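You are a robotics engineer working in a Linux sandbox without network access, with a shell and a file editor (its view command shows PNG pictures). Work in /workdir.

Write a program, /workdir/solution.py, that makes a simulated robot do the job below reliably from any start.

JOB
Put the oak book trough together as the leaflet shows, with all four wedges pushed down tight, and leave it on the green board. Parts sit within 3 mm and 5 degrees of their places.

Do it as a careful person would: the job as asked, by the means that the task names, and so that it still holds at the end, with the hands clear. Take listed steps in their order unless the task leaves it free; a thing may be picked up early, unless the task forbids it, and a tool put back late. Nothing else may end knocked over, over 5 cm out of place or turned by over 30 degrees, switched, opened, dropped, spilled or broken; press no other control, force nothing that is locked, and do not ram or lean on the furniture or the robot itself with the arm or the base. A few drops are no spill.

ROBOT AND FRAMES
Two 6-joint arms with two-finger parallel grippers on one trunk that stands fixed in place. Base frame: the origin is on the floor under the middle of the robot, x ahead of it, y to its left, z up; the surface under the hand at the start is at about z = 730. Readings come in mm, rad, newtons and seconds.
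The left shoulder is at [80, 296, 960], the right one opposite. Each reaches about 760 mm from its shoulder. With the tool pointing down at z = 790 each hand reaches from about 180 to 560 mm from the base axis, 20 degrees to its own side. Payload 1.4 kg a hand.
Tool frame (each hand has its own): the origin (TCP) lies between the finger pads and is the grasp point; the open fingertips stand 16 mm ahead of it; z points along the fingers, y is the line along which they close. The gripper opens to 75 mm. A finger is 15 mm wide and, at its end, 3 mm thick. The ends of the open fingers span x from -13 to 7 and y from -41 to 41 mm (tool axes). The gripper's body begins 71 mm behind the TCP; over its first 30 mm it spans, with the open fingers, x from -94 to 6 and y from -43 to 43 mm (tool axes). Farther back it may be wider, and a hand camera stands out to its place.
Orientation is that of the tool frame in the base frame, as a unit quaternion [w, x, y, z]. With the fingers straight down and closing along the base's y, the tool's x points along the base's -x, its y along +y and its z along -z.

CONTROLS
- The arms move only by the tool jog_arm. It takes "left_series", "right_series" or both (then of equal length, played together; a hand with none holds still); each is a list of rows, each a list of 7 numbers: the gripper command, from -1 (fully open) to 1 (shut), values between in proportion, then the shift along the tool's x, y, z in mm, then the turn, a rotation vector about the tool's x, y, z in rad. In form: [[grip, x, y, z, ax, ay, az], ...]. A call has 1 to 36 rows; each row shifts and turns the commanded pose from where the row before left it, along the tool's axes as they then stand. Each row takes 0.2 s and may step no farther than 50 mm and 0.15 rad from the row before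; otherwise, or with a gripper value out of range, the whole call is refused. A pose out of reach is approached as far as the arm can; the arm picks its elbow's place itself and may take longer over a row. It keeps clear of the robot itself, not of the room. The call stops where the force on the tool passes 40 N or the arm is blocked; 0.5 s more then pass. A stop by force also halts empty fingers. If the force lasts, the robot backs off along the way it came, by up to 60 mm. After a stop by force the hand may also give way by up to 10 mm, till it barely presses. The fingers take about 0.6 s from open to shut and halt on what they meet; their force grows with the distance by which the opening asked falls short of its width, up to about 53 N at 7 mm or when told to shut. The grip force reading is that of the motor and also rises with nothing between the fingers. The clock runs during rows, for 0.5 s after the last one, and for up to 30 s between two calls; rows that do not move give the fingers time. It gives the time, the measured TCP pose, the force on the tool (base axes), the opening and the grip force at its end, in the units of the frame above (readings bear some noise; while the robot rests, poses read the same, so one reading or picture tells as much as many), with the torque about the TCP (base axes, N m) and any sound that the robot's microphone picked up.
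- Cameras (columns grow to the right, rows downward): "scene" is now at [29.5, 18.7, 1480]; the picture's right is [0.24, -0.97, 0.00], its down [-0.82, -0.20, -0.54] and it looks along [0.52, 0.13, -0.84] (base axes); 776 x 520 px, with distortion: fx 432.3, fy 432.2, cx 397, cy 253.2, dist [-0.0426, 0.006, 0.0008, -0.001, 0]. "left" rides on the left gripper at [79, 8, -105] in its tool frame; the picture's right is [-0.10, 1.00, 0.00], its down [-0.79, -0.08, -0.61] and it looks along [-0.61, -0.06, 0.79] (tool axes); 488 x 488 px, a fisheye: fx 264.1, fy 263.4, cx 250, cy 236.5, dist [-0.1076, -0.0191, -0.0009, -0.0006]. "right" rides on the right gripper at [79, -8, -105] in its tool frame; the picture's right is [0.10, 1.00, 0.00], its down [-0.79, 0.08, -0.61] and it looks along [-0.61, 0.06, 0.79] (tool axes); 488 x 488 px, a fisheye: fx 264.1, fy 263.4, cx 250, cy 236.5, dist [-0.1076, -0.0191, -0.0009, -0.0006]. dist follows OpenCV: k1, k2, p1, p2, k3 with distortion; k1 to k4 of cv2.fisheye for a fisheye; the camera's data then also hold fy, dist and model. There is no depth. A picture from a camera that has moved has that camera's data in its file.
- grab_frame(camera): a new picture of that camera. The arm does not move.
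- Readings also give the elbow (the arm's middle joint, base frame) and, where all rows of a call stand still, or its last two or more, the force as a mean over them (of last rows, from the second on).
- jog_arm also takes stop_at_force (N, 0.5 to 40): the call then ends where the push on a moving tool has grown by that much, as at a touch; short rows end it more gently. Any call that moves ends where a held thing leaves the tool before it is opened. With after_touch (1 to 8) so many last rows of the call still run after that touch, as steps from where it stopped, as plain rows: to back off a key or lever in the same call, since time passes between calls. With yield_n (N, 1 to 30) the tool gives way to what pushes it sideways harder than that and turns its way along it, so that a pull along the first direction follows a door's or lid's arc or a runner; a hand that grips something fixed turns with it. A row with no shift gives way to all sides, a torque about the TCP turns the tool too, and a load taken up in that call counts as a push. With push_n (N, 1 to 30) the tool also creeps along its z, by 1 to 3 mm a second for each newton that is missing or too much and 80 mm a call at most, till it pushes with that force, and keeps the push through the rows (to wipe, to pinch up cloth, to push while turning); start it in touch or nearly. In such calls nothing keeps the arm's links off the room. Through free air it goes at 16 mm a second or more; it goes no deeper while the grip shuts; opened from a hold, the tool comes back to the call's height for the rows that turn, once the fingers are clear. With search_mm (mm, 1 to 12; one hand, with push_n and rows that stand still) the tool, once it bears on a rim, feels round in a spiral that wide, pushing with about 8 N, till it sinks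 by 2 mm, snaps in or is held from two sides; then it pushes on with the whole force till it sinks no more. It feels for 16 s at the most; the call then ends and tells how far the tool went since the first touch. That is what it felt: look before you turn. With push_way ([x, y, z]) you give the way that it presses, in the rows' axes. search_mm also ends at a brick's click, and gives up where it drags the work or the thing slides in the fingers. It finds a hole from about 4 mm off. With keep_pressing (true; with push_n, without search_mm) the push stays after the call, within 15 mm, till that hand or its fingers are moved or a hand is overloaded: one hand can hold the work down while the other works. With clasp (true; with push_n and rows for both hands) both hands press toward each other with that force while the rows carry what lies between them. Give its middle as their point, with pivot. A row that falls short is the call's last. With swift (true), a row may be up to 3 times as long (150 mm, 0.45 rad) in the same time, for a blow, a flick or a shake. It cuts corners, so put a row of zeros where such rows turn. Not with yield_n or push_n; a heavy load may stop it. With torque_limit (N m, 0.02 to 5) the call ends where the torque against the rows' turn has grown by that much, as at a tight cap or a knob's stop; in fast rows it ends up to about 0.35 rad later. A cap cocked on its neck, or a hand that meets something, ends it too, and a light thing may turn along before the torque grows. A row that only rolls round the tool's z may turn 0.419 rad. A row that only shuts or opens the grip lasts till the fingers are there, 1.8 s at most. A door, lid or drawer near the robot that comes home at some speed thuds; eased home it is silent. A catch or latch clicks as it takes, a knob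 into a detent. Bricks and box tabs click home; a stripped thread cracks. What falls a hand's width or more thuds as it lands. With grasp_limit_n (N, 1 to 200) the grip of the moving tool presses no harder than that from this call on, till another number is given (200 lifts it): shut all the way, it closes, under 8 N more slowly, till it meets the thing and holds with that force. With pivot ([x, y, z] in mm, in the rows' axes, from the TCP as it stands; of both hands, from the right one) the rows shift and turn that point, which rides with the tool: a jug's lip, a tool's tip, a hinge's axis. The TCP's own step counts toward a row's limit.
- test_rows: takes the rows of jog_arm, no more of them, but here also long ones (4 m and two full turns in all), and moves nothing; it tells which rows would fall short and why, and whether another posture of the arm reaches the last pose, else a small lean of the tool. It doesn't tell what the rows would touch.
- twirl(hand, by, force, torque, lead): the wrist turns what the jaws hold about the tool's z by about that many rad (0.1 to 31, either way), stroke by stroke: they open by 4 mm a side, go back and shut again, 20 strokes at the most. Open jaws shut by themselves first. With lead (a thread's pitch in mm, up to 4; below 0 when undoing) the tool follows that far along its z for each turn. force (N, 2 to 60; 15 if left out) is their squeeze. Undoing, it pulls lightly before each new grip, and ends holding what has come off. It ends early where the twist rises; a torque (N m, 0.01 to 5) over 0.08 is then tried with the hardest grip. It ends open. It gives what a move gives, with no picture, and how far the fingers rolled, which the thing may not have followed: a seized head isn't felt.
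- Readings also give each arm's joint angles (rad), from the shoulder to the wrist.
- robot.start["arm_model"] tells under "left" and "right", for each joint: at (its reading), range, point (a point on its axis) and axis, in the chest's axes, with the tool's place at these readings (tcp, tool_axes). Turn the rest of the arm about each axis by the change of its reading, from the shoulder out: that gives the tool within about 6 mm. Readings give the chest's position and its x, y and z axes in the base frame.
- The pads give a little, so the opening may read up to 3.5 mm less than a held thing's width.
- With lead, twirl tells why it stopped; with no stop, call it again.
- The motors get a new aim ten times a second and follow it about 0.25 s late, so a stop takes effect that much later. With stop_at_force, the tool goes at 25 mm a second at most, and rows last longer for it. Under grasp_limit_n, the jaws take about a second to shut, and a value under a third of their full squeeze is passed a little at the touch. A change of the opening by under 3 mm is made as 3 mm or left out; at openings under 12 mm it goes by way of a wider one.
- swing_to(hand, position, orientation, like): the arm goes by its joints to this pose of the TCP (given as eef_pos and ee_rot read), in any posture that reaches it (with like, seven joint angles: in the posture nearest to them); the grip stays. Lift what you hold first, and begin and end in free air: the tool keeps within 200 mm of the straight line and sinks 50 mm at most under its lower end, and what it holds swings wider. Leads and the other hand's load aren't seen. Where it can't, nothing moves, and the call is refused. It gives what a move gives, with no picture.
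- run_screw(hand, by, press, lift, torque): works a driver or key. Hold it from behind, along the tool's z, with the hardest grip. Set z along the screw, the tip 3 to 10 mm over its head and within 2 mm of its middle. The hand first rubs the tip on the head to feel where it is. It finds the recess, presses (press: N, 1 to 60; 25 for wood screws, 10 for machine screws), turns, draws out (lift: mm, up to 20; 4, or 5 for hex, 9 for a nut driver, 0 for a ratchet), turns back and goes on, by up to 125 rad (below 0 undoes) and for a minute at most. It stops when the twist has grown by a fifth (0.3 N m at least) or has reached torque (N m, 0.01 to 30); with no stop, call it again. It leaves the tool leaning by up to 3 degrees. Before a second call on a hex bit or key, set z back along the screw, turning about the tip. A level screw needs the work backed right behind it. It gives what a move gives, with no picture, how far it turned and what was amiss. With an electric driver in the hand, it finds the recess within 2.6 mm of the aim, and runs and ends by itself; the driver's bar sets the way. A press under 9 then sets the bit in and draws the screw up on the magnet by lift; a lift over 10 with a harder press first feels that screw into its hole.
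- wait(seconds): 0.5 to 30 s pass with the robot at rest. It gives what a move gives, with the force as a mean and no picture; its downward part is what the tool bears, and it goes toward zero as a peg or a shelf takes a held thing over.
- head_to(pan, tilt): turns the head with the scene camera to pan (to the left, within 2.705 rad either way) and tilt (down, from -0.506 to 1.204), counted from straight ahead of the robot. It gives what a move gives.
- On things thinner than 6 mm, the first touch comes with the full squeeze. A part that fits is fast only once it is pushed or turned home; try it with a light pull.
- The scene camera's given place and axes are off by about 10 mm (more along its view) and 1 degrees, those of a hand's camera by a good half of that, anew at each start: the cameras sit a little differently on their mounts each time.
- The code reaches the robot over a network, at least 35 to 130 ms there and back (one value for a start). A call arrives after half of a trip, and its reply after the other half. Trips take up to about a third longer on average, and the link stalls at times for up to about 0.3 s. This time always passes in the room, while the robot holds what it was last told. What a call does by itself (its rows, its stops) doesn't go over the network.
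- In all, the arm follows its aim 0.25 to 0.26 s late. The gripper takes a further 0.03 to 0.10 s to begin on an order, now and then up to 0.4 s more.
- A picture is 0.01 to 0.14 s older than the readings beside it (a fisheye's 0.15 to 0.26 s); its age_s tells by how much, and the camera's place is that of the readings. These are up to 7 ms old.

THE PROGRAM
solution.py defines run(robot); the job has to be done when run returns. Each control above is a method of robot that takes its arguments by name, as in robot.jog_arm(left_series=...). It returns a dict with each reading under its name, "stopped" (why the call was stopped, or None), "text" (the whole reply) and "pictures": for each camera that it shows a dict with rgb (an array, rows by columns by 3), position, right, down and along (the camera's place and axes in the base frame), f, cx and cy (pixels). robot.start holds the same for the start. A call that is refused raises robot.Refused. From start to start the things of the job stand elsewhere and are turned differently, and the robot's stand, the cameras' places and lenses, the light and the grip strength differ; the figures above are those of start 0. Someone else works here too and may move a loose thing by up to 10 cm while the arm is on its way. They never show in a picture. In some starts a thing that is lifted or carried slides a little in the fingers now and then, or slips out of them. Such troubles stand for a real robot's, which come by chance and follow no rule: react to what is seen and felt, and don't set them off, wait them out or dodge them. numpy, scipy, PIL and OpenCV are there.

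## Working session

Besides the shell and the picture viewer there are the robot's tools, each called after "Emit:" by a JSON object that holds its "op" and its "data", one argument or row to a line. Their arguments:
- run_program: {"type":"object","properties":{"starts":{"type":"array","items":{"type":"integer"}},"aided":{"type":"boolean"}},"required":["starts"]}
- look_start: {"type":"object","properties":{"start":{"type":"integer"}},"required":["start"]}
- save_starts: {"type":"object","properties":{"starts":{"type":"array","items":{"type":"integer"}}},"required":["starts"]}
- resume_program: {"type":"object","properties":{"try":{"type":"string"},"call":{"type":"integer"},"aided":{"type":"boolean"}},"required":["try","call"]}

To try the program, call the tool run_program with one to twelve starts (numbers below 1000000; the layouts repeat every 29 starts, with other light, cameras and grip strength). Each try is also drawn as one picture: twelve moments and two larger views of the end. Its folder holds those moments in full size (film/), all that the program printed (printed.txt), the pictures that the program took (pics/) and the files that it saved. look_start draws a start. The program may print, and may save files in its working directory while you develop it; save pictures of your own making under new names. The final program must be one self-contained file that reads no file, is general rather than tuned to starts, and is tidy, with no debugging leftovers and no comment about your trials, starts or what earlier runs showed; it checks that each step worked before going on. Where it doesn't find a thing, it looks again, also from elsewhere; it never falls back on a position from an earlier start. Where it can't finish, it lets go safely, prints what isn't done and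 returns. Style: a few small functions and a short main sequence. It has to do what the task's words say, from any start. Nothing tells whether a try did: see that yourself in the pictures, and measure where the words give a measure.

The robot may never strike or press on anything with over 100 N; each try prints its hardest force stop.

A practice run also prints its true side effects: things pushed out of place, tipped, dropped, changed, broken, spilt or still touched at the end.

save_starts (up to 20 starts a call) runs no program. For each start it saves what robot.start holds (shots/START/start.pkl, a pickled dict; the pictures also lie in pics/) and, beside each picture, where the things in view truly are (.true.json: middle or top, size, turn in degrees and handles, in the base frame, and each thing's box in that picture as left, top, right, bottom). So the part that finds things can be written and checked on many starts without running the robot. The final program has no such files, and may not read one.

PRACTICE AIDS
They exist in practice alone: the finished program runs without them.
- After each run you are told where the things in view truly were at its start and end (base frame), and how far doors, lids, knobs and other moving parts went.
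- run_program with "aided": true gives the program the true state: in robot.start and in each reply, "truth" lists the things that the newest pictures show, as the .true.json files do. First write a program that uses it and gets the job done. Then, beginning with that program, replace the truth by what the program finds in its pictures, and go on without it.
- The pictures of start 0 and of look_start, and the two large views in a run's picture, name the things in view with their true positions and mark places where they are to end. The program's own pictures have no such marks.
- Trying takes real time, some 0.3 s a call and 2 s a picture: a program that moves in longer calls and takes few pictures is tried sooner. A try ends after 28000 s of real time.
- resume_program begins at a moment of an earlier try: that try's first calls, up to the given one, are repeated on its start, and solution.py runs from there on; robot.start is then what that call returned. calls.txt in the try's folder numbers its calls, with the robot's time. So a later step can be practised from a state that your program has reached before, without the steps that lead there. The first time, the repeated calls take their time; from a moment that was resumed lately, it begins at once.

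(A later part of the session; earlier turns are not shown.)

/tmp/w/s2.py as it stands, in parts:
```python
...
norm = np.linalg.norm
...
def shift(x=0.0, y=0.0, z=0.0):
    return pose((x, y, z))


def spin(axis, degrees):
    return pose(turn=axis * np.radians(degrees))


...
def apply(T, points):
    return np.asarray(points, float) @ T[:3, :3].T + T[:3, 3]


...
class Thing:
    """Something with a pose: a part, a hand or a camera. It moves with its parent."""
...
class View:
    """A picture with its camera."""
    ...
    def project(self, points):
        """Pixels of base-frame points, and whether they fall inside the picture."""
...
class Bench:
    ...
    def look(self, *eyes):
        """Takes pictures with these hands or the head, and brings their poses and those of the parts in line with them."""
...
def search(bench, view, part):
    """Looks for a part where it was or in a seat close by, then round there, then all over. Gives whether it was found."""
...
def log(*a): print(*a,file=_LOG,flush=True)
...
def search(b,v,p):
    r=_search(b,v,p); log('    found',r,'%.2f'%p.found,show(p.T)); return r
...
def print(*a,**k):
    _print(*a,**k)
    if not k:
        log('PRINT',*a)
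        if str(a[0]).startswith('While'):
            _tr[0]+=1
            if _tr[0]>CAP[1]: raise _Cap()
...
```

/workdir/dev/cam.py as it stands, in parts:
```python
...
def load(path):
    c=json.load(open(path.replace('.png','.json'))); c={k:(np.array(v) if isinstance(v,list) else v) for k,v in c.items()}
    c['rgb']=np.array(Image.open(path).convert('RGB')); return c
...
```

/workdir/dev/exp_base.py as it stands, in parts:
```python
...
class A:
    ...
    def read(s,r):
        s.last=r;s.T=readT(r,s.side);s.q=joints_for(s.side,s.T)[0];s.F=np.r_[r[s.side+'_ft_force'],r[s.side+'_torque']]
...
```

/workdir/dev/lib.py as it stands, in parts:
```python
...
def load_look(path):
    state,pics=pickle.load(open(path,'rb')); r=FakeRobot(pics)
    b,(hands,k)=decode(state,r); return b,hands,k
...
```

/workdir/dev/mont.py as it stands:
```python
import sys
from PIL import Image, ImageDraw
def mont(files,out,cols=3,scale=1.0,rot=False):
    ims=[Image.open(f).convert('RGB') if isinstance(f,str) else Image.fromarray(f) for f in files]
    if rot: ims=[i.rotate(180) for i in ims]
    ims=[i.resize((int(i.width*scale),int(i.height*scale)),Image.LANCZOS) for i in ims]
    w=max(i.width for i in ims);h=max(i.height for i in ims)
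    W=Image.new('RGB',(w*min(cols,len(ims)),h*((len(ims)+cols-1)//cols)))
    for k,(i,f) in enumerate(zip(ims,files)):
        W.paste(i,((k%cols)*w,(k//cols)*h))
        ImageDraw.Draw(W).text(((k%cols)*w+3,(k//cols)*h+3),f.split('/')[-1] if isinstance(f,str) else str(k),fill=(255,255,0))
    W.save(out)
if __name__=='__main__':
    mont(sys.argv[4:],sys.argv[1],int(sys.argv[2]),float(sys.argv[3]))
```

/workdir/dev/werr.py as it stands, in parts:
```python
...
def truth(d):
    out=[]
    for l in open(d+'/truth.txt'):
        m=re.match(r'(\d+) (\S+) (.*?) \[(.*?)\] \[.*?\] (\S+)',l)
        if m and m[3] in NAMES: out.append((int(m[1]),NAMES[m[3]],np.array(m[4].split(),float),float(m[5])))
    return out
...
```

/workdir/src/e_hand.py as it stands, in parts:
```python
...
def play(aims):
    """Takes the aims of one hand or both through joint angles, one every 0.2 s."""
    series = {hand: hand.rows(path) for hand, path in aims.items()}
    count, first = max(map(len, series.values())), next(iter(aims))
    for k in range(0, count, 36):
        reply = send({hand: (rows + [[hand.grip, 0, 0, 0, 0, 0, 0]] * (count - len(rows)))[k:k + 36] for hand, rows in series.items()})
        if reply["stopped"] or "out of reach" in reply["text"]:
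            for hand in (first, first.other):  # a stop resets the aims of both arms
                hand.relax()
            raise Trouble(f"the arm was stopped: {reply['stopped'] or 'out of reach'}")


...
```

View /tmp/m.png

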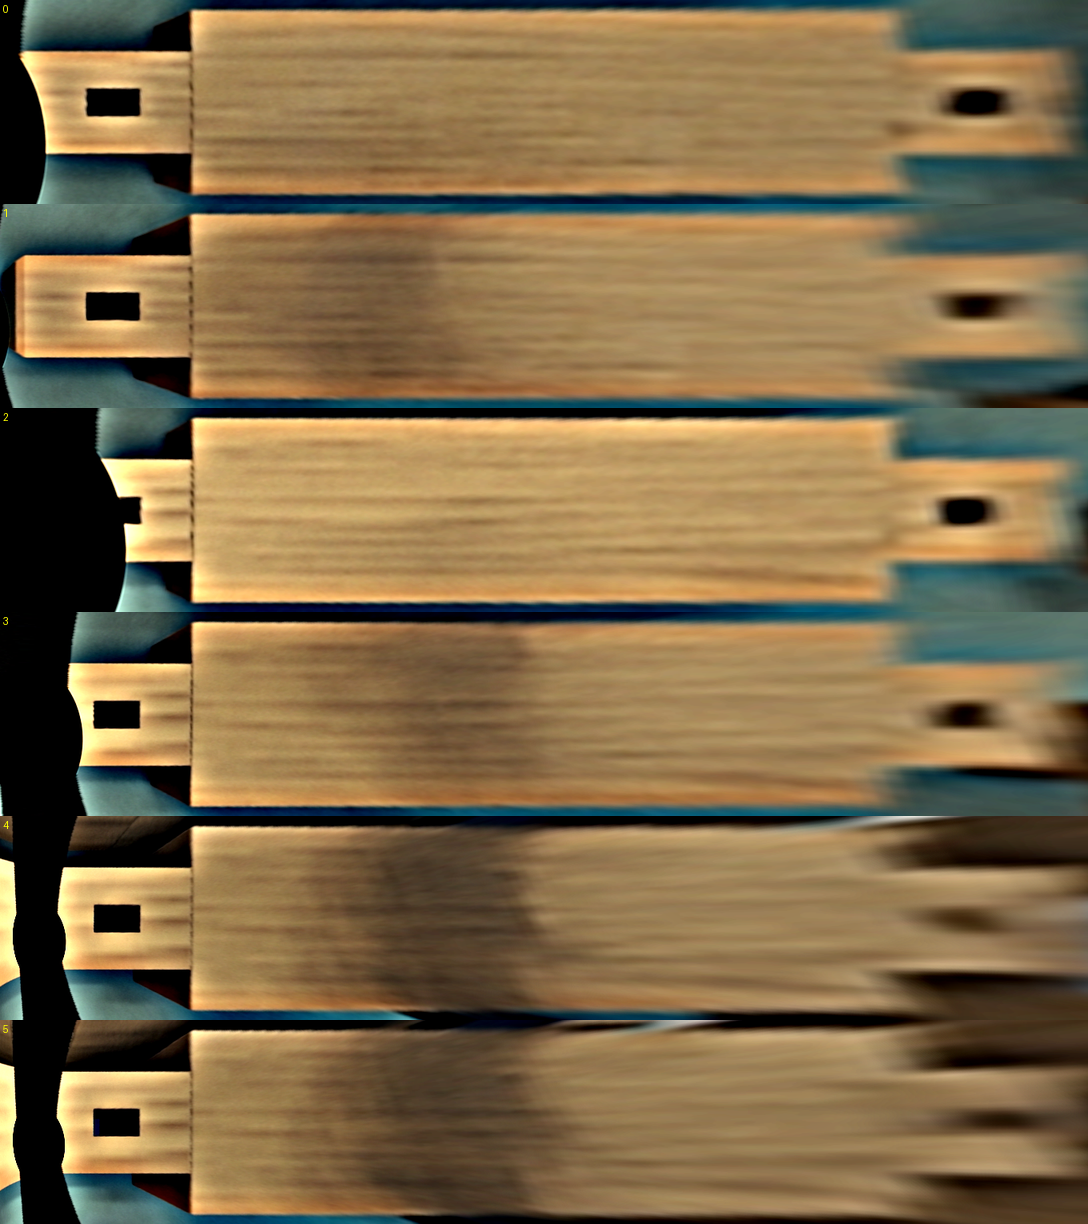

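```bash
cd /workdir; for r in runs/02[5-9]_* runs/03[0-9]_* runs/040_*; do if grep -qE "has lost|has slid|has moved|not where|otherwise" $r/printed.txt 2>/dev/null; then echo "== $r: $(grep -E "has lost|has slid|has moved|not where|otherwise" $r/printed.txt | head -3 | sed 's/While //; s/the //g' | tr '\n' ';' | cut -c1-210)"; fi; done; ls -d runs/02[5-9]_* runs/03[0-9]_* runs/040_* | wc -l; grep -A8 "INJECT drop ('rail" runs/042*/log.txt | grep -E "INJECT drop|found" | cut -c1-150;  grep -A22 "INJECT drop ('rail" runs/042*/log.txt | grep -E "found" | cut -c1-150
```

```text
== runs/027_start0: right hand has lost wedge;right hand has lost wedge;right hand has lost wedge;
== runs/027_start18: wedge is not where it was;
== runs/027_start25: right hand has lost wedge;right hand has lost wedge;right hand has lost wedge;
== runs/027_start3: hole for rail is not where it was;
== runs/027_start4: wedge is not where it was;hole for end is not where it was;
== runs/030_start42: wedging shelf on left: wedge is not where it was;
== runs/030_start44: wedging shelf on left: wedge has moved;wedging shelf on left: wedge is not where it was;
== runs/030_start45: wedging shelf on left: wedge has moved;
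== runs/030_start46: putting rail on: rail is not where it was;
== runs/030_start48: wedging shelf on left: wedge has moved;
== runs/031_start52: putting shelf on: shelf is not where it was;putting shelf on: shelf is not where it was;
== runs/033_start59: putting rail on: end has slid in left hand;putting rail on: end has slid in left hand;putting rail on: end has slid in left hand;
== runs/033_start69: putting shelf on: end has slid in left hand;putting shelf on: end has slid in left hand;putting shelf on: end has slid in left hand;
== runs/033_start75: putting end on: end has slid in right hand;putting end on: end has slid in right hand;putting end on: end has slid in right hand;
== runs/034_start85: wedging shelf on left: wedge has moved;
== runs/034_start86: wedging shelf on left: wedge is not where it was;
== runs/034_start87: putting shelf on: end has slid in left hand;
== runs/034_start88: wedging shelf on left: wedge is not where it was;
== runs/034_start91: wedging shelf on left: wedge is not where it was;
== runs/034_start92: wedging shelf on left: wedge has moved;
== runs/034_start93: wedging shelf on left: wedge is not where it was;
== runs/034_start94: wedging shelf on left: wedge has moved;
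== runs/037_start100: wedging shelf on right: wedge has slid in right hand;
== runs/037_start101: putting end on: end has slid in left hand;
== runs/037_start102: putting end on: end has slid in right hand;putting end on: end has slid in right hand;
== runs/037_start103: wedging rail on left: wedge has moved;
== runs/037_start97: wedging shelf on right: wedge has slid in right hand;
== runs/038_start119: putting rail on: end has slid in left hand;
== runs/039_start123: putting end on: end has slid in right hand;
== runs/039_start128: wedging shelf on left: wedge has slid in right hand;
== runs/040_start135: putting end on: end has slid in right hand;
130
runs/042_start140/log.txt:INJECT drop ('rail', 'right', 0) 6 12 [338.01 -65.86 853.41   7.24  -1.13  -9.38]
runs/042_start146/log.txt:INJECT drop ('rail', 'right', 0) 6 17 [454.43 -89.55 877.68   4.54  -2.13   0.05]
runs/042_start149/log.txt:INJECT drop ('rail', 'right', 0) 4 14 [409.01 -45.21 831.55   4.45  -1.48   6.57]
runs/042_start150/log.txt:INJECT drop ('rail', 'right', 0) 2 31 [ 343.81 -125.12  845.75    1.2    -1.22    1.64]
runs/042_start140/log.txt-    found True 0.99 [339.57 -14.12 761.97  -0.13  -0.57 -12.58]
runs/042_start146/log.txt-    found False 0.00 [452.21 -90.31 770.55   4.42  -1.28  -0.  ]
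runs/042_start146/log.txt-    found True 0.77 [414.5  -91.03 771.96   5.07   0.99 -13.77]
runs/042_start149/log.txt-    found True 0.99 [345.72 -68.28 762.02  -0.06  -0.56   0.49]
runs/042_start150/log.txt-    found True 0.98 [342.49 -64.87 761.93  -0.02  -0.55   0.62]
```

```bash
cd /workdir; cat src/c_see.py
```

```text
# ---------------------------------------------------------------- seeing

COARSE, FINE = (36, 24), (16, 10, 6, 4, 2.5, 2)


class Thing:
    """Something with a pose: a part, a hand or a camera. It moves with its parent."""

    def __init__(self, name, T, shape=None, parent=None):
        self.name, self.T, self.shape = name, T, shape
        self.parent, self.children = None, []
        self.found, self.in_view, self.handled = 0.0, 0, False
        self.attach(parent, 0, 0)

    def attach(self, parent, mm, degrees, frame=None):
        """From now on it rides on the parent, and may stray by so much along and about the frame's axes, else the base's."""
        if self.parent:
            self.parent.children.remove(self)
        if parent:
            parent.children.append(self)
        self.parent, self.slack = parent, np.r_[np.ones(3) * mm, np.ones(3) * np.radians(degrees)]
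        self.pivot = None if frame is None else inv(self.T) @ frame

    def rest(self):
        if self.handled:
            self.attach(None, (3, 3, 0.4), (0.4, 0.4, 1.5))
        else:
            self.attach(None, (1.5, 1.5, 0), (0, 0, 1))

    def freedom(self, scale=1.0):
        frame = pose(self.at) if self.pivot is None else self.T @ self.pivot
        return lever(self.at - frame[:3, 3]) @ np.kron(np.eye(2), frame[:3, :3]) * self.slack * scale

    def place(self, T):
        motion = T @ inv(self.T)
        for child in self.children:
            child.place(motion @ child.T)
        self.T = pose(T[:3, 3], rotvec(T))

    def lineage(self):
        return [self] + (self.parent.lineage() if self.parent else [])

    def family(self):
        return [self] + [t for child in self.children for t in child.family()]

    @property
    def at(self):
        return self.T[:3, 3]


def camera_pose(picture):
    T = pose(picture["position"], np.column_stack([picture[k] for k in ("right", "down", "along")]))
    return pose(T[:3, 3], rotvec(T))


def cast(rgb):
    return (rgb + 6) / (rgb[1] + 6)


class View:
    """A picture with its camera."""

    def __init__(self, picture, camera):
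        self.lens, self.camera = picture, camera
        self.fisheye = picture["model"] == "fisheye"
        self.rgb = cv2.GaussianBlur(picture["rgb"].astype(np.float32), (0, 0), 0.6)
        if self.fisheye:  # the colour cast shows on the gripper's grey body, or else on the room as a whole
            self.rgb *= np.float32(cast(np.median(self.rgb[400:470, 215:285].reshape(-1, 3), axis=0)) ** -0.8)
        else:
            self.rgb *= np.float32((1.03, 1, 0.93) / cast(self.rgb.mean((0, 1))))

    def project(self, points):
        """Pixels of base-frame points, and whether they fall inside the picture."""
        x, y, z = np.moveaxis(apply(inv(self.camera.T), points), -1, 0)
        k, lens = self.lens["dist"], self.lens
        r = np.hypot(x, y) + 1e-9
        angle = np.arctan2(r, z)
        if self.fisheye:
            scale = angle * np.polyval([k[3], k[2], k[1], k[0], 1], angle ** 2) / r
            u, v = x * scale, y * scale
        else:
            x, y = x / np.maximum(z, 1), y / np.maximum(z, 1)
            r2 = x * x + y * y
            scale = np.polyval([k[4], k[1], k[0], 1], r2)
            u = x * scale + 2 * k[2] * x * y + k[3] * (r2 + 2 * x * x)
            v = y * scale + 2 * k[3] * x * y + k[2] * (r2 + 2 * y * y)
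        u, v = lens["cx"] + lens["f"] * u, lens["cy"] + lens["fy"] * v
        rows, columns = self.rgb.shape[:2]
        inside = (angle < 1.03) & (u > 4) & (v > 4) & (u < columns - 5) & (v < rows - 5)
        return np.stack([u, v], -1), inside

    def sample(self, pixels):
        flat = pixels.reshape(len(pixels), -1, 2).astype(np.float32)
        return cv2.remap(self.rgb, flat, None, cv2.INTER_CUBIC, borderMode=cv2.BORDER_REPLICATE).reshape(pixels.shape[:-1] + (3,)).clip(0)


def likeness(rgb, colour):
    """0 to 1: how well pixels go with a material."""
    red, green, blue = np.moveaxis(np.log(rgb + 6), -1, 0)

    def above(value, level, width):
        return 0.5 + 0.5 * np.tanh((value - level) / width)
    if colour == "green":
        return above(green - red, 0.07, 0.07) * above(2 * green - red - blue, 0.12, 0.06)
    if colour == "oak":
        depth = np.clip((5.75 - green) / 0.75, 0.4, 1)  # bright light washes the colour out
        return above((red - green) / depth, 0.0, 0.07) * above((red - blue) / depth, 0.25, 0.15)
    if colour == "pale":
        return above(red - green, -0.04, 0.05) * above(red, 4.2, 0.3)
    if colour in ("dark", "drab"):
        return above(red - green, 0.1 if colour == "dark" else -0.08, 0.1) * above(-green, -4.5, 0.3)
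    return above(-np.abs(red - blue), -0.3, 0.1) * above(-np.abs(red - green), -0.17, 0.06) * above(-green, -4.7, 0.3)


def visible_edges(view, thing, blockers):
    """Indices of the thing's edge points that the camera sees, and which of them lie on its outline."""
    shape, eye = thing.shape, apply(inv(thing.T), view.camera.at)
    to_eye = eye - shape.points
    distance = norm(to_eye, axis=1)
    a, b = ((side * to_eye).sum(1) / distance for side in (shape.side_a, shape.side_b))
    glare = [0.18 * (side @ thing.T[2, :3] > 0.8) for side in (shape.side_a, shape.side_b)]  # a top seen at a glancing angle shines
    sure = 2.5 / distance  # of a face seen edge-on, either the near or the far edge may make the outline
    outline = (np.maximum(a - glare[0], b - glare[1]) > sure) & (np.minimum(a, b) < -sure)
    crease = (np.minimum(a, b) > 0.2) & ((shape.side_a * shape.side_b).sum(1) < 0.5)
    points = apply(thing.T, shape.points)
    length = shape.pitch * view.lens["f"] / distance * norm(np.cross(shape.along, to_eye), axis=1) / distance
    spaced = np.diff(np.floor(np.cumsum(length) / 3), prepend=-1) > 0
    index = np.flatnonzero((outline | crease) & spaced & view.project(points)[1])
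    for T, blocker in blockers:
        local = inv(T)
        origin = apply(local, view.camera.at)
        index = index[blocker.first_hit(origin, apply(local, points[index]) - origin) > 1 - 0.6 / distance[index]]
    return index, outline[index]


def match_edges(view, thing, index, outline, reach):
    """For each edge point: where it is, its miss in pixels, the miss's change per mm, and a weight."""
    shape, R = thing.shape, thing.T[:3, :3]
    points = apply(thing.T, shape.points[index])
    pixels = view.project(points)[0]
    rate = np.stack([view.project(points + 0.1 * axis)[0] - pixels for axis in (X, Y, Z)], -1) / 0.1
    along = np.einsum("nij,nj->ni", rate, shape.along[index] @ R.T)
    along /= norm(along, axis=1, keepdims=True) + 1e-9
    out = along[:, ::-1] * [1, -1]
    bulge = np.einsum("nij,nj->ni", rate, (shape.side_a[index] + shape.side_b[index]) @ R.T)
    out *= np.where((out * bulge).sum(1) < 0, -1, 1)[:, None]
    steps = np.arange(-reach - 2, reach + 2.1, 0.5)
    line = pixels[:, None] + steps[:, None] * out[:, None]
    profile = sum(view.sample(line + s * along[:, None]) for s in (-1.2, 0, 1.2)) / 3
    slope = norm(profile[:, 5:-3] - profile[:, 3:-5], axis=2)
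    like = likeness(profile, shape.colour)
    inner, outer = like[:, :-8], like[:, 8:]
    fits = np.where(outline[:, None], inner * (1 - 0.8 * outer), 0.3 * np.minimum(inner, outer))
    contrast = slope / (norm(profile[:, 4:-4], axis=2) + 30)
    peak = np.zeros(slope.shape, bool)
    peak[:, 1:-1] = (slope[:, 1:-1] >= slope[:, :-2]) & (slope[:, 1:-1] > slope[:, 2:])
    quality = peak * fits * np.clip((contrast - 0.02) / 0.08, 0, 1)
    best = (quality * np.sqrt(contrast) * np.exp(-0.5 * (steps[4:-4] / (0.7 * reach)) ** 2)).argmax(1).clip(1, slope.shape[1] - 2)
    n = np.arange(len(best))
    left, mid, right = slope[n, best - 1], slope[n, best], slope[n, best + 1]
    miss = steps[4:-4][best] + 0.25 * (left - right) / np.minimum(left - 2 * mid + right, -1e-6)
    rate = np.einsum("ni,nij->nj", out, rate)
    near = np.hypot(1, 0.25 * norm(rate, axis=1))  # close to the lens, the shape's own errors show
    return points, miss.clip(-reach, reach) / near, rate / near[:, None], quality[n, best]


def edge_misses(views, things, freedom, blockers, reach):
    """The edge points' misses, how the free motions change them, their weights, and a count of hits for each thing."""
    solid = [(t.T, t.shape) for t in [*things, *blockers]]
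    rows, misses, weights, tally = [np.zeros((0, 6 * len(freedom)))], [[]], [[]], {t: np.zeros(2) for t in things}
    for view, thing in itertools.product(views, things):
        index, outline = visible_edges(view, thing, solid)
        if len(index):
            points, miss, rate, weight = match_edges(view, thing, index, outline, reach)
            if view.fisheye == views[0].fisheye:
                tally[thing] += ((weight > 0.05) & (np.abs(miss) < 1.3) & outline).sum(), outline.sum()
            signs = {f: (f in thing.lineage()) - (f in view.camera.lineage()) for f in freedom}
            rows.append(np.hstack([s * np.hstack([rate, np.cross(points - f.at, rate)]) @ freedom[f] for f, s in signs.items()]))
            misses.append(miss)
            weights.append(weight)
    return np.vstack(rows), np.concatenate(misses), np.concatenate(weights), tally


def fit(views, things, freedom, blockers=(), reaches=FINE):
    """Moves the things in `freedom` till the edges agree with the pictures.

    Notes on each thing how much of its outline is in view and what share of that was found; gives the share over all."""
    free = list(freedom)
    total = np.zeros(6 * len(free))
    for reach in reaches:
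        for _ in range(4):
            J, miss, weight, tally = edge_misses(views, things, freedom, blockers, reach)
            step = np.zeros(len(total))
            for scale in reach * np.array([0.8, 0.5, 0.35, 0.25]):
                w = weight / (1 + ((miss - J @ step) / scale) ** 2) ** 2 / (reach / 2) ** 2
                step = np.linalg.solve(J.T @ (J * w[:, None]) + np.eye(len(step)), J.T @ (w * miss) - total)
            total += step
            for f, change in zip(free, step.reshape(-1, 6)):
                f.place(moved(f.T, freedom[f] @ change))
            if np.abs(J @ step).max(initial=0) < reach / 4:
                break
    for thing, (found, seen) in tally.items():
        thing.found, thing.in_view = found / max(seen, 1), seen
    found, seen = sum(tally.values())
    return found / max(seen, 1)


def best_fit(views, things, thing, seeds, scale, blockers, passes=(COARSE, FINE), enough=0.85):
    """Fits one thing from several first guesses and keeps the best."""
    results = []
    for seed in seeds:
        thing.place(seed)
        shares = [fit(views, things, {thing: thing.freedom(scale)}, blockers, reaches) for reaches in passes]
        results.append((shares[-1] * min(1, sum(t.in_view for t in things) / 10), thing.T))
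        if results[-1][0] > enough:
            break
    share, T = max(results, key=lambda r: r[0])
    thing.place(T)
    return share
```

```bash
cd /workdir; for r in runs/02[5-9]_* runs/03[0-9]_* runs/040_*; do if grep -qE "was stopped" $r/printed.txt 2>/dev/null; then echo "== $r: $(grep -E "was stopped" $r/printed.txt | head -2 | sed 's/While //; s/the //g; s/arm was stopped//' | tr '\n' ';' | cut -c1-230)"; fi; done
```

```text
== runs/027_start4: right hand was stopped: stopped in row 3 (right hand): force on tool passed its limit at 40 N (readings are from after stop); commanded pose is now measured one;Stopped: right hand was stopped: stopped in row 1 (right hand): force
== runs/030_start42: wedging shelf on left: right hand was stopped: stopped in row 6 (right hand): held thing left tool; commanded pose is now measured one;
== runs/030_start43: putting rail on: right hand was stopped: stopped in row 6 (right hand): held thing left tool; commanded pose is now measured one;
== runs/030_start46: putting rail on: left hand was stopped: stopped in row 36 (left hand): arm was blocked; commanded pose is now measured one;putting rail on: left hand was stopped: stopped in row 36 (left hand): arm was blocked; commanded pose is n
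== runs/030_start47: putting end on: right hand was stopped: stopped in row 5 (right hand): held thing left tool; commanded pose is now measured one;
== runs/030_start51: wedging shelf on left: right hand was stopped: stopped in row 5 (right hand): held thing left tool; commanded pose is now measured one;
== runs/033_start75: putting rail on: : out of reach;
== runs/033_start84: putting shelf on: : stopped in row 6 (right hand): held thing left tool; commanded pose is now measured one;
== runs/034_start85: wedging shelf on left: : held thing left tool;
== runs/034_start86: wedging shelf on left: : held thing left tool;
== runs/034_start88: wedging shelf on left: : held thing left tool;
== runs/034_start89: wedging shelf on left: : held thing left tool;
== runs/034_start90: wedging shelf on left: : held thing left tool;
== runs/034_start91: putting shelf on: : stopped in row 5 (right hand): held thing left tool; commanded pose is now measured one;wedging shelf on left: : held thing left tool;
== runs/034_start92: wedging shelf on left: : held thing left tool;
== runs/034_start93: wedging shelf on left: : held thing left tool;
== runs/034_start94: wedging shelf on left: : held thing left tool;
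== runs/034_start96: wedging shelf on left: : held thing left tool;
== runs/037_start101: putting shelf on: : stopped in row 6 (right hand): held thing left tool; commanded pose is now measured one;
== runs/037_start104: putting shelf on: : stopped in row 1 (right hand): held thing left tool; commanded pose is now measured one;putting shelf on: : stopped in row 4 (right hand): force on tool passed its limit at 40 N (readings are from after stop); 
== runs/039_start122: putting shelf on: : stopped in row 4 (right hand): held thing left tool; commanded pose is now measured one;putting shelf on: : stopped in row 5 (right hand): held thing left tool; commanded pose is now measured one;
== runs/039_start129: wedging shelf on left: : stopped in row 5 (right hand): held thing left tool; commanded pose is now measured one;
== runs/040_start135: putting end on: : stopped in row 6 (left hand): held thing left tool; commanded pose is now measured one;
== runs/040_start137: putting rail on: : stopped in row 5 (left hand): held thing left tool; commanded pose is now measured one;
```

```bash
cd /workdir; cat > /tmp/h3.py <<'E'
import glob,re,collections,numpy as np
for r in sorted(glob.glob('runs/03[3-9]_*')+glob.glob('runs/040_*')):
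    try: P=open(r+'/printed.txt').read()
    except: continue
    if 'together and wedged' not in P: continue
    W=[]
    for l in open(r+'/truth.txt'):
        if 'dark wedge' in l:
            W.append(np.array(re.search(r'\[([^\]]*)\]',l)[1].split(),float))
    fin=[]
    for w in W[::-1]:
        if all(np.linalg.norm((w-f)[:2])>40 for f in fin): fin.append(w)
        if len(fin)==4: break
    fin.sort(key=lambda w:(w[2]>810,-w[1]))
    print(r[5:],[int(w[2]) for w in fin],end=' ; ')
E
python3 /tmp/h3.py; echo; python3 - <<'E'
import json
d=json.load(open('/workdir/start0/pics/000_scene.json')); print(d.keys())
E
ls /workdir/start0/pics /workdir/shots/0 /workdir/shots/0/pics; grep -o '"[a-z_]*":' /workdir/shots/0/pics/*scene.true.json | sort | uniq -c
```

```text
033_start58 [773, 776, 840, 841] ; 033_start64 [774, 776, 840, 842] ; 033_start66 [774, 776, 840, 840] ; 033_start76 [774, 776, 840, 842] ; 033_start78 [774, 776, 840, 840] ; 033_start80 [773, 775, 840, 841] ; 033_start81 [775, 776, 840, 841] ; 033_start84 [774, 775, 840, 841] ; 037_start101 [773, 775, 840, 841] ; 037_start102 [775, 776, 840, 840] ; 037_start103 [774, 776, 840, 841] ; 037_start104 [774, 776, 840, 842] ; 037_start105 [774, 776, 840, 841] ; 037_start106 [774, 776, 840, 841] ; 037_start108 [774, 776, 840, 841] ; 037_start98 [773, 776, 840, 841] ; 037_start99 [774, 776, 840, 842] ; 038_start110 [774, 776, 840, 841] ; 038_start111 [774, 775, 840, 840] ; 038_start112 [775, 776, 840, 842] ; 038_start113 [775, 775, 840, 840] ; 038_start114 [774, 775, 840, 841] ; 038_start116 [774, 776, 840, 840] ; 038_start117 [774, 776, 840, 840] ; 038_start118 [774, 776, 840, 842] ; 038_start119 [774, 776, 840, 841] ; 038_start120 [773, 776, 840, 841] ; 039_start109 [774, 776, 840, 841] ; 039_start115 [774, 776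, 840, 841] ; 039_start118 [774, 776, 840, 841] ; 039_start121 [774, 776, 840, 841] ; 039_start123 [774, 776, 840, 841] ; 039_start125 [774, 776, 840, 841] ; 039_start126 [774, 775, 840, 841] ; 039_start127 [774, 776, 840, 842] ; 039_start128 [774, 776, 840, 840] ; 039_start129 [774, 776, 840, 841] ; 040_start122 [774, 776, 840, 841] ; 040_start124 [774, 776, 840, 841] ; 040_start126 [774, 775, 840, 841] ; 040_start130 [774, 776, 840, 841] ; 040_start131 [773, 776, 840, 842] ; 040_start132 [774, 775, 840, 841] ; 040_start133 [774, 776, 840, 841] ; 040_start134 [774, 776, 840, 842] ; 040_start136 [774, 776, 840, 840] ; 040_start138 [774, 776, 840, 841] ; 
dict_keys(['position', 'right', 'down', 'along', 'f', 'cx', 'cy', 'fy', 'dist', 'model', 'age_s'])
/workdir/shots/0:
pics
start.pkl

/workdir/shots/0/pics:
000_left.json
000_left.png
000_left.true.json
000_right.json
000_right.png
000_right.true.json
000_scene.json
000_scene.png
000_scene.true.json

/workdir/start0/pics:
000_left.json
000_left.png
000_right.json
000_right.png
000_scene.json
000_scene.png
     14 "box":
     15 "centre":
     15 "foot_top_z":
     16 "name":
     16 "size":
      1 "things":
     15 "tilt":
      1 "time_s":
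      1 "top":
     16 "yaw":
```

```bash
cd /workdir; ls; ls runs | head -12; ls runs/001*/pics runs/002*/pics | head -60; ls /tmp/*leaf* /workdir/dev 2>/dev/null
```

```text
dev
pics
runs
shots
solution.py
src
start0
003_start4
004_start21
004_start4
005_start4
006_start4
007_start4
007_start8
008_start8
009_start4
010_start4
010_start8
011_start4
/tmp/leaf.png

/workdir/dev:
base0.py
base1.py
boards.pkl
build.py
calib.py
cam.py
dbg.py
dry.py
dryall.sh
exp_base.py
feeds.py
hooks.py
inject.py
jl.py
kin.py
lib.py
mont.py
nose.py
replay.py
res.py
werr.py
ls: cannot access 'runs/001*/pics': No such file or directory
ls: cannot access 'runs/002*/pics': No such file or directory
```

```bash
cd /workdir; cat > /tmp/h4.py <<'E'
import glob,re,collections,numpy as np
S=collections.defaultdict(list)
for r in sorted(glob.glob('runs/03[3-9]_*')+glob.glob('runs/040_*')):
    try: P=open(r+'/printed.txt').read()
    except: continue
    if 'together and wedged' not in P or 'While' in P: continue
    L=open(r+'/log.txt').read().split('\n'); ev=[]; look=None
    rows=[]; phase=None
    for l in L:
        m=re.match(r'\s+look (\d+) t=(\d+)',l)
        if m: look=int(m[1]); rows.append((look,phase,float(m[2])))
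        m=re.match(r'(drive|release|take) (\w+) hand ?(\w*)',l)
        if m: phase=m.groups()
    # truth from pics json
    T=collections.defaultdict(list)
    for l in open(r+'/truth.txt'):
        if 'dark wedge' in l:
            T[int(l.split()[0])].append(np.array(re.search(r'\[([^\]]*)\]',l)[1].split(),float))
    if r.endswith(('130','126','124')):
        print(r)
        n0=[k for k,p,t in rows if p and p[0]=='drive' and p[1]=='right'][0]
        for k,p,t in rows:
            if k>=n0-1 and T[k]: print('  ',k,t,p,[w.astype(int).tolist() for w in T[k]])
E
python3 /tmp/h4.py | cut -c1-170 | head -90
```

```text
runs/040_start124
   158 815.0 ('take', 'right', 'wedge') [[417, -78, 815]]
   159 823.0 ('drive', 'right', 'shelf') [[416, -73, 776]]
   160 827.0 ('drive', 'right', 'shelf') [[416, -73, 774]]
   161 831.0 ('release', 'right', '') [[420, 196, 777]]
   162 837.0 ('take', 'right', 'wedge') [[542, -231, 777]]
   167 867.0 ('take', 'right', 'wedge') [[538, -230, 811]]
   168 871.0 ('take', 'right', 'wedge') [[485, 195, 842], [478, -108, 913]]
   169 873.0 ('take', 'right', 'wedge') [[480, -88, 900]]
   170 878.0 ('take', 'right', 'wedge') [[481, -78, 891]]
   171 883.0 ('take', 'right', 'wedge') [[483, -80, 893]]
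   172 895.0 ('take', 'right', 'wedge') [[415, -73, 775], [481, -80, 883]]
   173 903.0 ('drive', 'right', 'rail') [[486, 195, 842], [481, -74, 844]]
   174 907.0 ('drive', 'right', 'rail') [[481, -74, 840]]
   175 912.0 ('release', 'right', '') [[420, 196, 776]]
   181 935.0 ('drive', 'left', 'shelf') [[419, 196, 775], [481, -74, 841]]
   182 938.0 ('drive', 'left', 'shelf') [[419, 196, 774], [485, 195, 842]]
   187 961.0 ('drive', 'left', 'rail') [[485, 195, 841], [415, -73, 776]]
   188 965.0 ('drive', 'left', 'rail') [[485, 195, 840]]
runs/040_start126
   134 665.0 ('take', 'right', 'wedge') [[349, -119, 813]]
   135 674.0 ('drive', 'right', 'shelf') [[348, -114, 775]]
   136 677.0 ('drive', 'right', 'shelf') [[348, -114, 774]]
   141 698.0 ('take', 'right', 'wedge') [[470, -268, 815]]
   142 701.0 ('take', 'right', 'wedge') [[413, -144, 914]]
   143 703.0 ('take', 'right', 'wedge') [[413, -124, 898]]
   144 706.0 ('take', 'right', 'wedge') [[351, 155, 777], [417, 155, 842], [414, -118, 891]]
   145 707.0 ('take', 'right', 'wedge') [[414, -119, 890]]
   146 715.0 ('take', 'right', 'wedge') [[349, -114, 774], [415, -120, 883]]
   147 724.0 ('drive', 'right', 'rail') [[417, 154, 842], [414, -115, 841]]
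   148 727.0 ('drive', 'right', 'rail') [[348, -114, 775], [414, -114, 840]]
   149 732.0 ('release', 'right', '') [[349, -114, 775]]
   153 753.0 ('drive', 'left', 'shelf') [[351, 155, 775]]
   154 757.0 ('drive', 'left', 'shelf') [[351, 155, 773]]
   155 761.0 ('release', 'left', '') [[414, -114, 841]]
   158 774.0 ('take', 'left', 'wedge') [[351, 155, 774]]
   159 779.0 ('drive', 'left', 'rail') [[350, 155, 774], [416, 154, 841]]
   160 782.0 ('drive', 'left', 'rail') [[416, 154, 840]]
```

View /tmp/leaf.png

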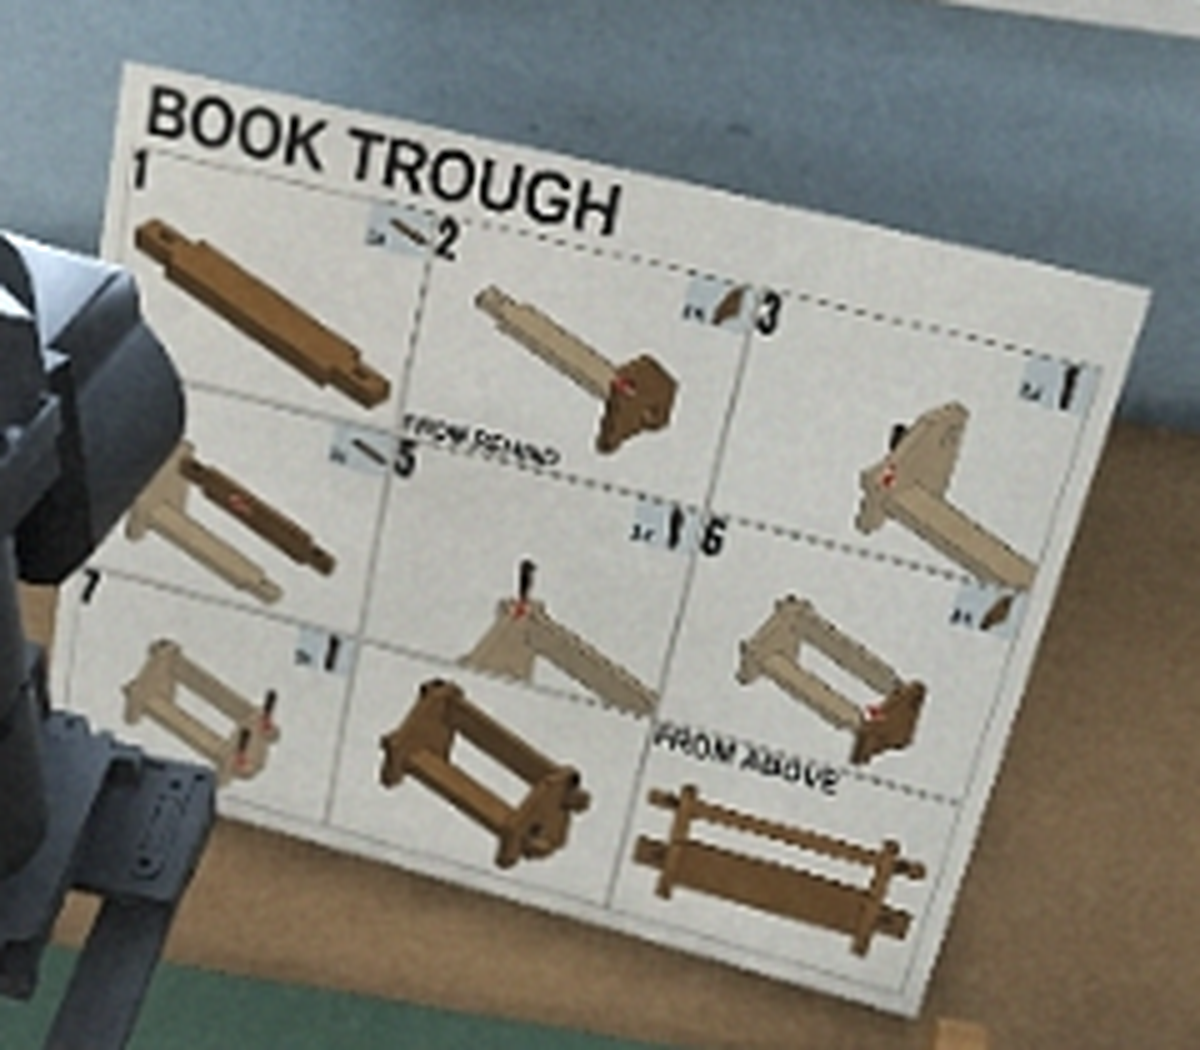

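```bash
cd /workdir; ls -la runs/003_start4 runs/003_start4/pics | head -50; ls pics | head; ls -d runs/00* 
```

```text
runs/003_start4:
total 16424
drwxr-xr-x   4 agent agent     4096 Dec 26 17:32 .
drwxr-xr-x 170 agent agent     4096 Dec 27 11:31 ..
-rw-r--r--   1 agent agent      817 Jan  1  1970 calls.txt
drwxr-xr-x   2 agent agent     4096 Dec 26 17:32 film
-rw-r--r--   1 agent agent  1221834 Jan  1  1970 film.png
-rw-r--r--   1 agent agent 15557553 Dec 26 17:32 log.pkl
drwxr-xr-x   2 agent agent     4096 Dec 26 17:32 pics
-rw-r--r--   1 agent agent     6888 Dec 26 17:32 printed.txt
-rw-r--r--   1 agent agent     2830 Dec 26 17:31 solution.py

runs/003_start4/pics:
total 7548
drwxr-xr-x 2 agent agent   4096 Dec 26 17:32 .
drwxr-xr-x 4 agent agent   4096 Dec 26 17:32 ..
-rw-r--r-- 1 agent agent    275 Jan  1  1970 000_left.json
-rw-r--r-- 1 agent agent 309260 Jan  1  1970 000_left.png
-rw-r--r-- 1 agent agent    277 Jan  1  1970 000_right.json
-rw-r--r-- 1 agent agent 276377 Jan  1  1970 000_right.png
-rw-r--r-- 1 agent agent    270 Jan  1  1970 000_scene.json
-rw-r--r-- 1 agent agent 536462 Jan  1  1970 000_scene.png
-rw-r--r-- 1 agent agent    271 Jan  1  1970 002_scene.json
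-rw-r--r-- 1 agent agent 542496 Jan  1  1970 002_scene.png
-rw-r--r-- 1 agent agent    274 Jan  1  1970 005_left.json
-rw-r--r-- 1 agent agent 309121 Jan  1  1970 005_left.png
-rw-r--r-- 1 agent agent    273 Jan  1  1970 008_left.json
-rw-r--r-- 1 agent agent 311319 Jan  1  1970 008_left.png
-rw-r--r-- 1 agent agent    273 Jan  1  1970 010_left.json
-rw-r--r-- 1 agent agent 310951 Jan  1  1970 010_left.png
-rw-r--r-- 1 agent agent    275 Jan  1  1970 012_left.json
-rw-r--r-- 1 agent agent 307477 Jan  1  1970 012_left.png
-rw-r--r-- 1 agent agent    276 Jan  1  1970 014_left.json
-rw-r--r-- 1 agent agent 312864 Jan  1  1970 014_left.png
-rw-r--r-- 1 agent agent    276 Jan  1  1970 017_left.json
-rw-r--r-- 1 agent agent 314176 Jan  1  1970 017_left.png
-rw-r--r-- 1 agent agent    276 Jan  1  1970 019_left.json
-rw-r--r-- 1 agent agent 312524 Jan  1  1970 019_left.png
-rw-r--r-- 1 agent agent    277 Jan  1  1970 021_left.json
-rw-r--r-- 1 agent agent 303333 Jan  1  1970 021_left.png
-rw-r--r-- 1 agent agent    274 Jan  1  1970 024_left.json
-rw-r--r-- 1 agent agent 301407 Jan  1  1970 024_left.png
-rw-r--r-- 1 agent agent    275 Jan  1  1970 026_left.json
-rw-r--r-- 1 agent agent 304752 Jan  1  1970 026_left.png
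-rw-r--r-- 1 agent agent    275 Jan  1  1970 029_left.json
-rw-r--r-- 1 agent agent 311063 Jan  1  1970 029_left.png
-rw-r--r-- 1 agent agent    276 Jan  1  1970 031_right.json
-rw-r--r-- 1 agent agent 289243 Jan  1  1970 031_right.png
-rw-r--r-- 1 agent agent    273 Jan  1  1970 033_right.json
-rw-r--r-- 1 agent agent 281313 Jan  1  1970 033_right.png
runs/003_start4
runs/004_start21
runs/004_start4
runs/005_start4
runs/006_start4
runs/007_start4
runs/007_start8
runs/008_start8
runs/009_start4
```

```bash
cd /workdir; python3 - <<'E'
import json,glob
for s in (4,5,12):
  for f in glob.glob('/workdir/shots/%d/pics/*scene.true.json'%s):
    d=json.load(open(f))
    for t in d['things']:
        if s==4 or 'board' in t['name'] or 'leaf' in t['name']: print(s,{k:v for k,v in t.items()})
E
cat dev/build.py; ls shots
```

```text
4 {'name': 'green board', 'top': [444.0, -24.0, 740.0], 'size': [760.0, 330.0], 'yaw': -90.0}
4 {'name': 'trough shelf', 'centre': [479.0, -24.0, 749.0], 'size': [328.0, 58.0, 18.0], 'yaw': -90.0, 'tilt': 0, 'foot_top_z': [740.0, 758.0], 'box': [347, 298, 485, 325]}
4 {'name': 'trough rail', 'centre': [339.0, -24.0, 762.0], 'size': [328.0, 18.0, 44.0], 'yaw': -90.0, 'tilt': 0, 'foot_top_z': [740.0, 784.0], 'box': [338, 355, 495, 375]}
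4 {'name': 'trough end', 'centre': [475.0, 221.0, 808.0], 'size': [18.0, 140.0, 135.0], 'yaw': -90.0, 'tilt': 0, 'foot_top_z': [740.0, 875.0], 'box': [299, 258, 323, 338]}
4 {'name': 'dark wedge', 'centre': [384.0, -359.0, 777.0], 'size': [17.0, 8.0, 64.0], 'yaw': -90.0, 'tilt': 0, 'foot_top_z': [745.0, 809.0], 'box': [566, 339, 580, 350]}
4 {'name': 'dark wedge', 'centre': [424.0, -359.0, 777.0], 'size': [17.0, 8.0, 64.0], 'yaw': -90.0, 'tilt': 0, 'foot_top_z': [745.0, 809.0], 'box': [561, 322, 575, 334]}
4 {'name': 'trough end', 'centre': [474.0, -269.0, 808.0], 'size': [18.0, 140.0, 135.0], 'yaw': -90.0, 'tilt': 0, 'foot_top_z': [740.0, 875.0], 'box': [509, 263, 538, 345]}
4 {'name': 'dark wedge', 'centre': [464.0, -359.0, 777.0], 'size': [17.0, 8.0, 64.0], 'yaw': -90.0, 'tilt': 0, 'foot_top_z': [745.0, 809.0], 'box': [557, 306, 570, 318]}
4 {'name': 'dark wedge', 'centre': [504.0, -359.0, 777.0], 'size': [17.0, 8.0, 64.0], 'yaw': -90.0, 'tilt': 0, 'foot_top_z': [745.0, 809.0], 'box': [553, 291, 565, 304]}
4 {'name': 'wedge block', 'centre': [444.0, -359.0, 755.0], 'size': [44.0, 170.0, 30.0], 'yaw': -90.0, 'tilt': 0, 'foot_top_z': [740.0, 770.0], 'box': [540, 292, 583, 365]}
4 {'name': 'split spindle', 'centre': [564.0, -635.0, 812.0], 'size': [13.0, 13.0, 148.0], 'yaw': -90.0, 'tilt': 0, 'foot_top_z': [738.0, 886.0], 'box': [651, 253, 687, 289]}
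4 {'name': 'turned knob', 'centre': [575.0, -712.0, 923.0], 'size': [29.0, 29.0, 34.0], 'yaw': -90.0, 'tilt': 0, 'foot_top_z': [906.0, 940.0], 'box': [716, 233, 737, 249]}
4 {'name': 'split spindle', 'centre': [616.0, -635.0, 812.0], 'size': [13.0, 13.0, 148.0], 'yaw': 10.0, 'tilt': 0, 'foot_top_z': [738.0, 886.0], 'box': [642, 236, 677, 273]}
4 {'name': 'spindle', 'centre': [575.0, -760.0, 826.0], 'size': [13.0, 13.0, 148.0], 'yaw': -90.0, 'tilt': 0, 'foot_top_z': [752.0, 900.0], 'box': [699, 256, 735, 284]}
4 {'name': 'spindle block', 'centre': [590.0, -635.0, 741.0], 'size': [50.0, 100.0, 22.0], 'yaw': -90.0, 'tilt': 0, 'foot_top_z': [730.0, 752.0], 'box': [628, 264, 667, 301]}
4 {'name': 'top rail', 'centre': [575.0, -830.0, 896.0], 'size': [270.0, 26.0, 20.0], 'yaw': -90.0, 'tilt': 0, 'foot_top_z': [886.0, 906.0], 'box': [706, 242, 799, 258]}
5 {'name': 'green board', 'top': [437.0, -40.0, 740.0], 'size': [760.0, 330.0], 'yaw': -89.0}
5 {'name': 'book trough parts board', 'centre': [437.0, -40.0, 735.0], 'size': [760.0, 330.0, 10.0], 'yaw': -89.0, 'tilt': 0, 'foot_top_z': [730.0, 740.0], 'box': [201, 247, 588, 428]}
12 {'name': 'green board', 'top': [442.0, -38.0, 740.0], 'size': [760.0, 330.0], 'yaw': -91.0}
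12 {'name': 'book trough parts board', 'centre': [442.0, -38.0, 735.0], 'size': [760.0, 330.0, 10.0], 'yaw': -91.0, 'tilt': 0, 'foot_top_z': [730.0, 740.0], 'box': [217, 197, 539, 362]}
import sys,glob,base64
# build.py [test.py [checkpoint.pkl]] ; no args: the clean final program
src=''.join(open(f).read() for f in sorted(glob.glob('/workdir/src/[a-z]_*.py')))
if len(sys.argv)>1:
    src+='\n'+open('/workdir/dev/dbg.py').read()+open('/workdir/dev/hooks.py').read()
    if len(sys.argv)>2: src+='\nBLOB=%r\n'%base64.b64encode(open(sys.argv[2],'rb').read())
    src+=open(sys.argv[1]).read()
open('/workdir/solution.py','w').write(src); compile(src,'solution.py','exec')
0
1
10
11
12
13
14
15
16
17
18
19
2
20
21
22
23
24
25
26
27
28
29
3
30
31
32
33
34
35
36
37
38
39
4
5
6
7
8
9
```

View /workdir/runs/042_start149/pics/006_scene.png

```text
The path /workdir/runs/042_start149/pics/006_scene.png does not exist. Please provide a valid path.
```

```bash
cd /workdir; ls runs/042_start149/s0*.pkl; cat > /tmp/h5.py <<'E'
import sys; sys.path.insert(0,'dev')
from lib import *
import glob
for f in sorted(glob.glob('runs/042_start149/k0*.pkl')):
    b,hands,k=load_look(f)
    if b.head in hands: break
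print(f); b.look(*hands); print(b.board.T)
v=b.views[-1]; pickle.dump((v.lens,v.camera.T,b.board.T),open('/tmp/hv.pkl','wb'))
im=v.lens['rgb'][100:320,280:560]; im=cv2.resize(im,None,fx=4,fy=4,interpolation=cv2.INTER_CUBIC); cv2.imwrite('/tmp/m.png',im[:,:,::-1])
E
OMP_NUM_THREADS=1 python3 /tmp/h5.py
```

```text
runs/042_start149/s000.pkl
runs/042_start149/s011.pkl
runs/042_start149/s021.pkl
runs/042_start149/s081.pkl
runs/042_start149/k030.pkl
[[  1.    -0.01   0.   435.91]
 [  0.01   1.     0.   -24.64]
 [  0.     0.     1.   740.  ]
 [  0.     0.     0.     1.  ]]
```

View /tmp/m.png

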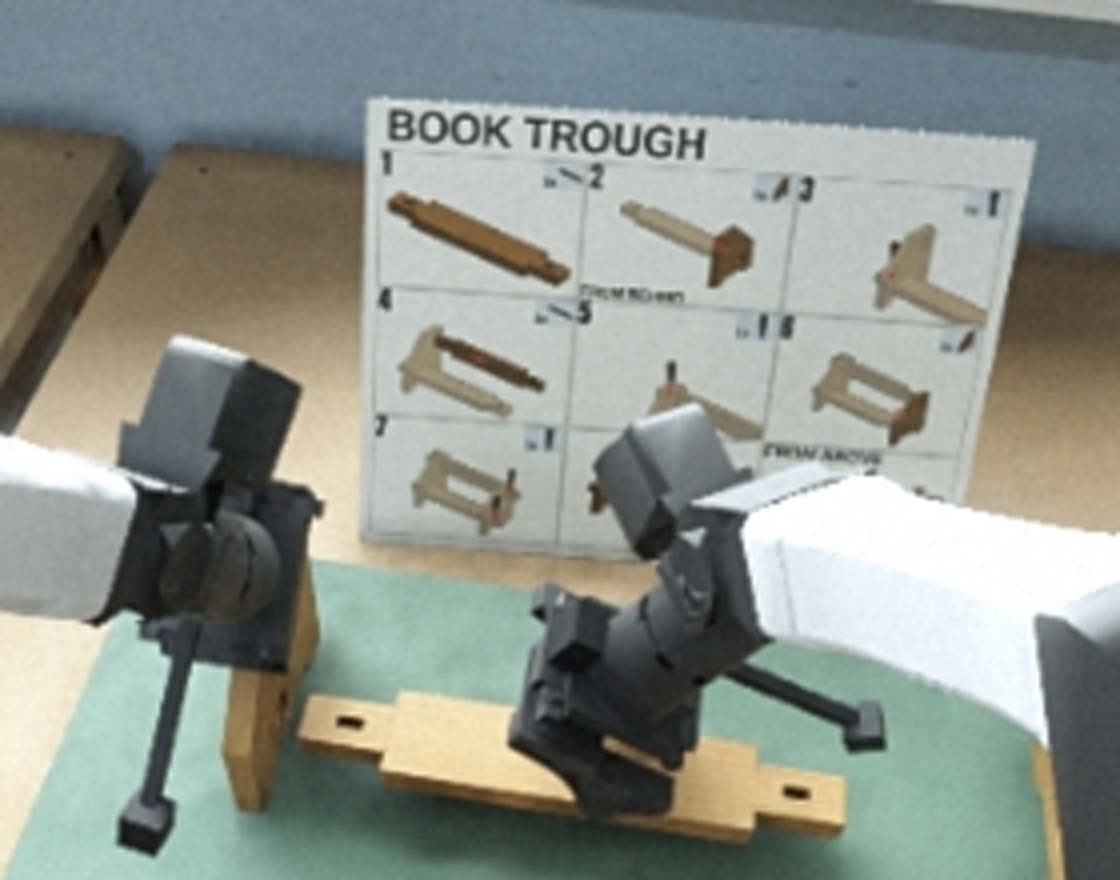

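```bash
cd /workdir; cat > /tmp/h6.py <<'E'
import sys; sys.path.insert(0,'dev')
from lib import *
from scipy.optimize import least_squares
lens,C,B=pickle.load(open('/tmp/hv.pkl','rb')); v=View(lens,Thing('scene',C))
px=np.array([(360,540),(368,98),(1034,140)])/4+(280,100)
def pts(p):
    x,y,w,h,a=p; L=B@shift(x,y,-10)@spin(Y,a)
    return apply(L,[(0,w/2,0),(0,w/2,h),(0,-w/2,h)])
r=least_squares(lambda p:(v.project(pts(p))[0]-px).ravel(),[200,0,300,250,30]); print(r.x,r.fun)
E
OMP_NUM_THREADS=1 python3 /tmp/h6.py
```

```text
[194.02  39.31 384.85 321.08  18.59] [-0.    0.    0.46 -4.35 -0.51  4.14]
```

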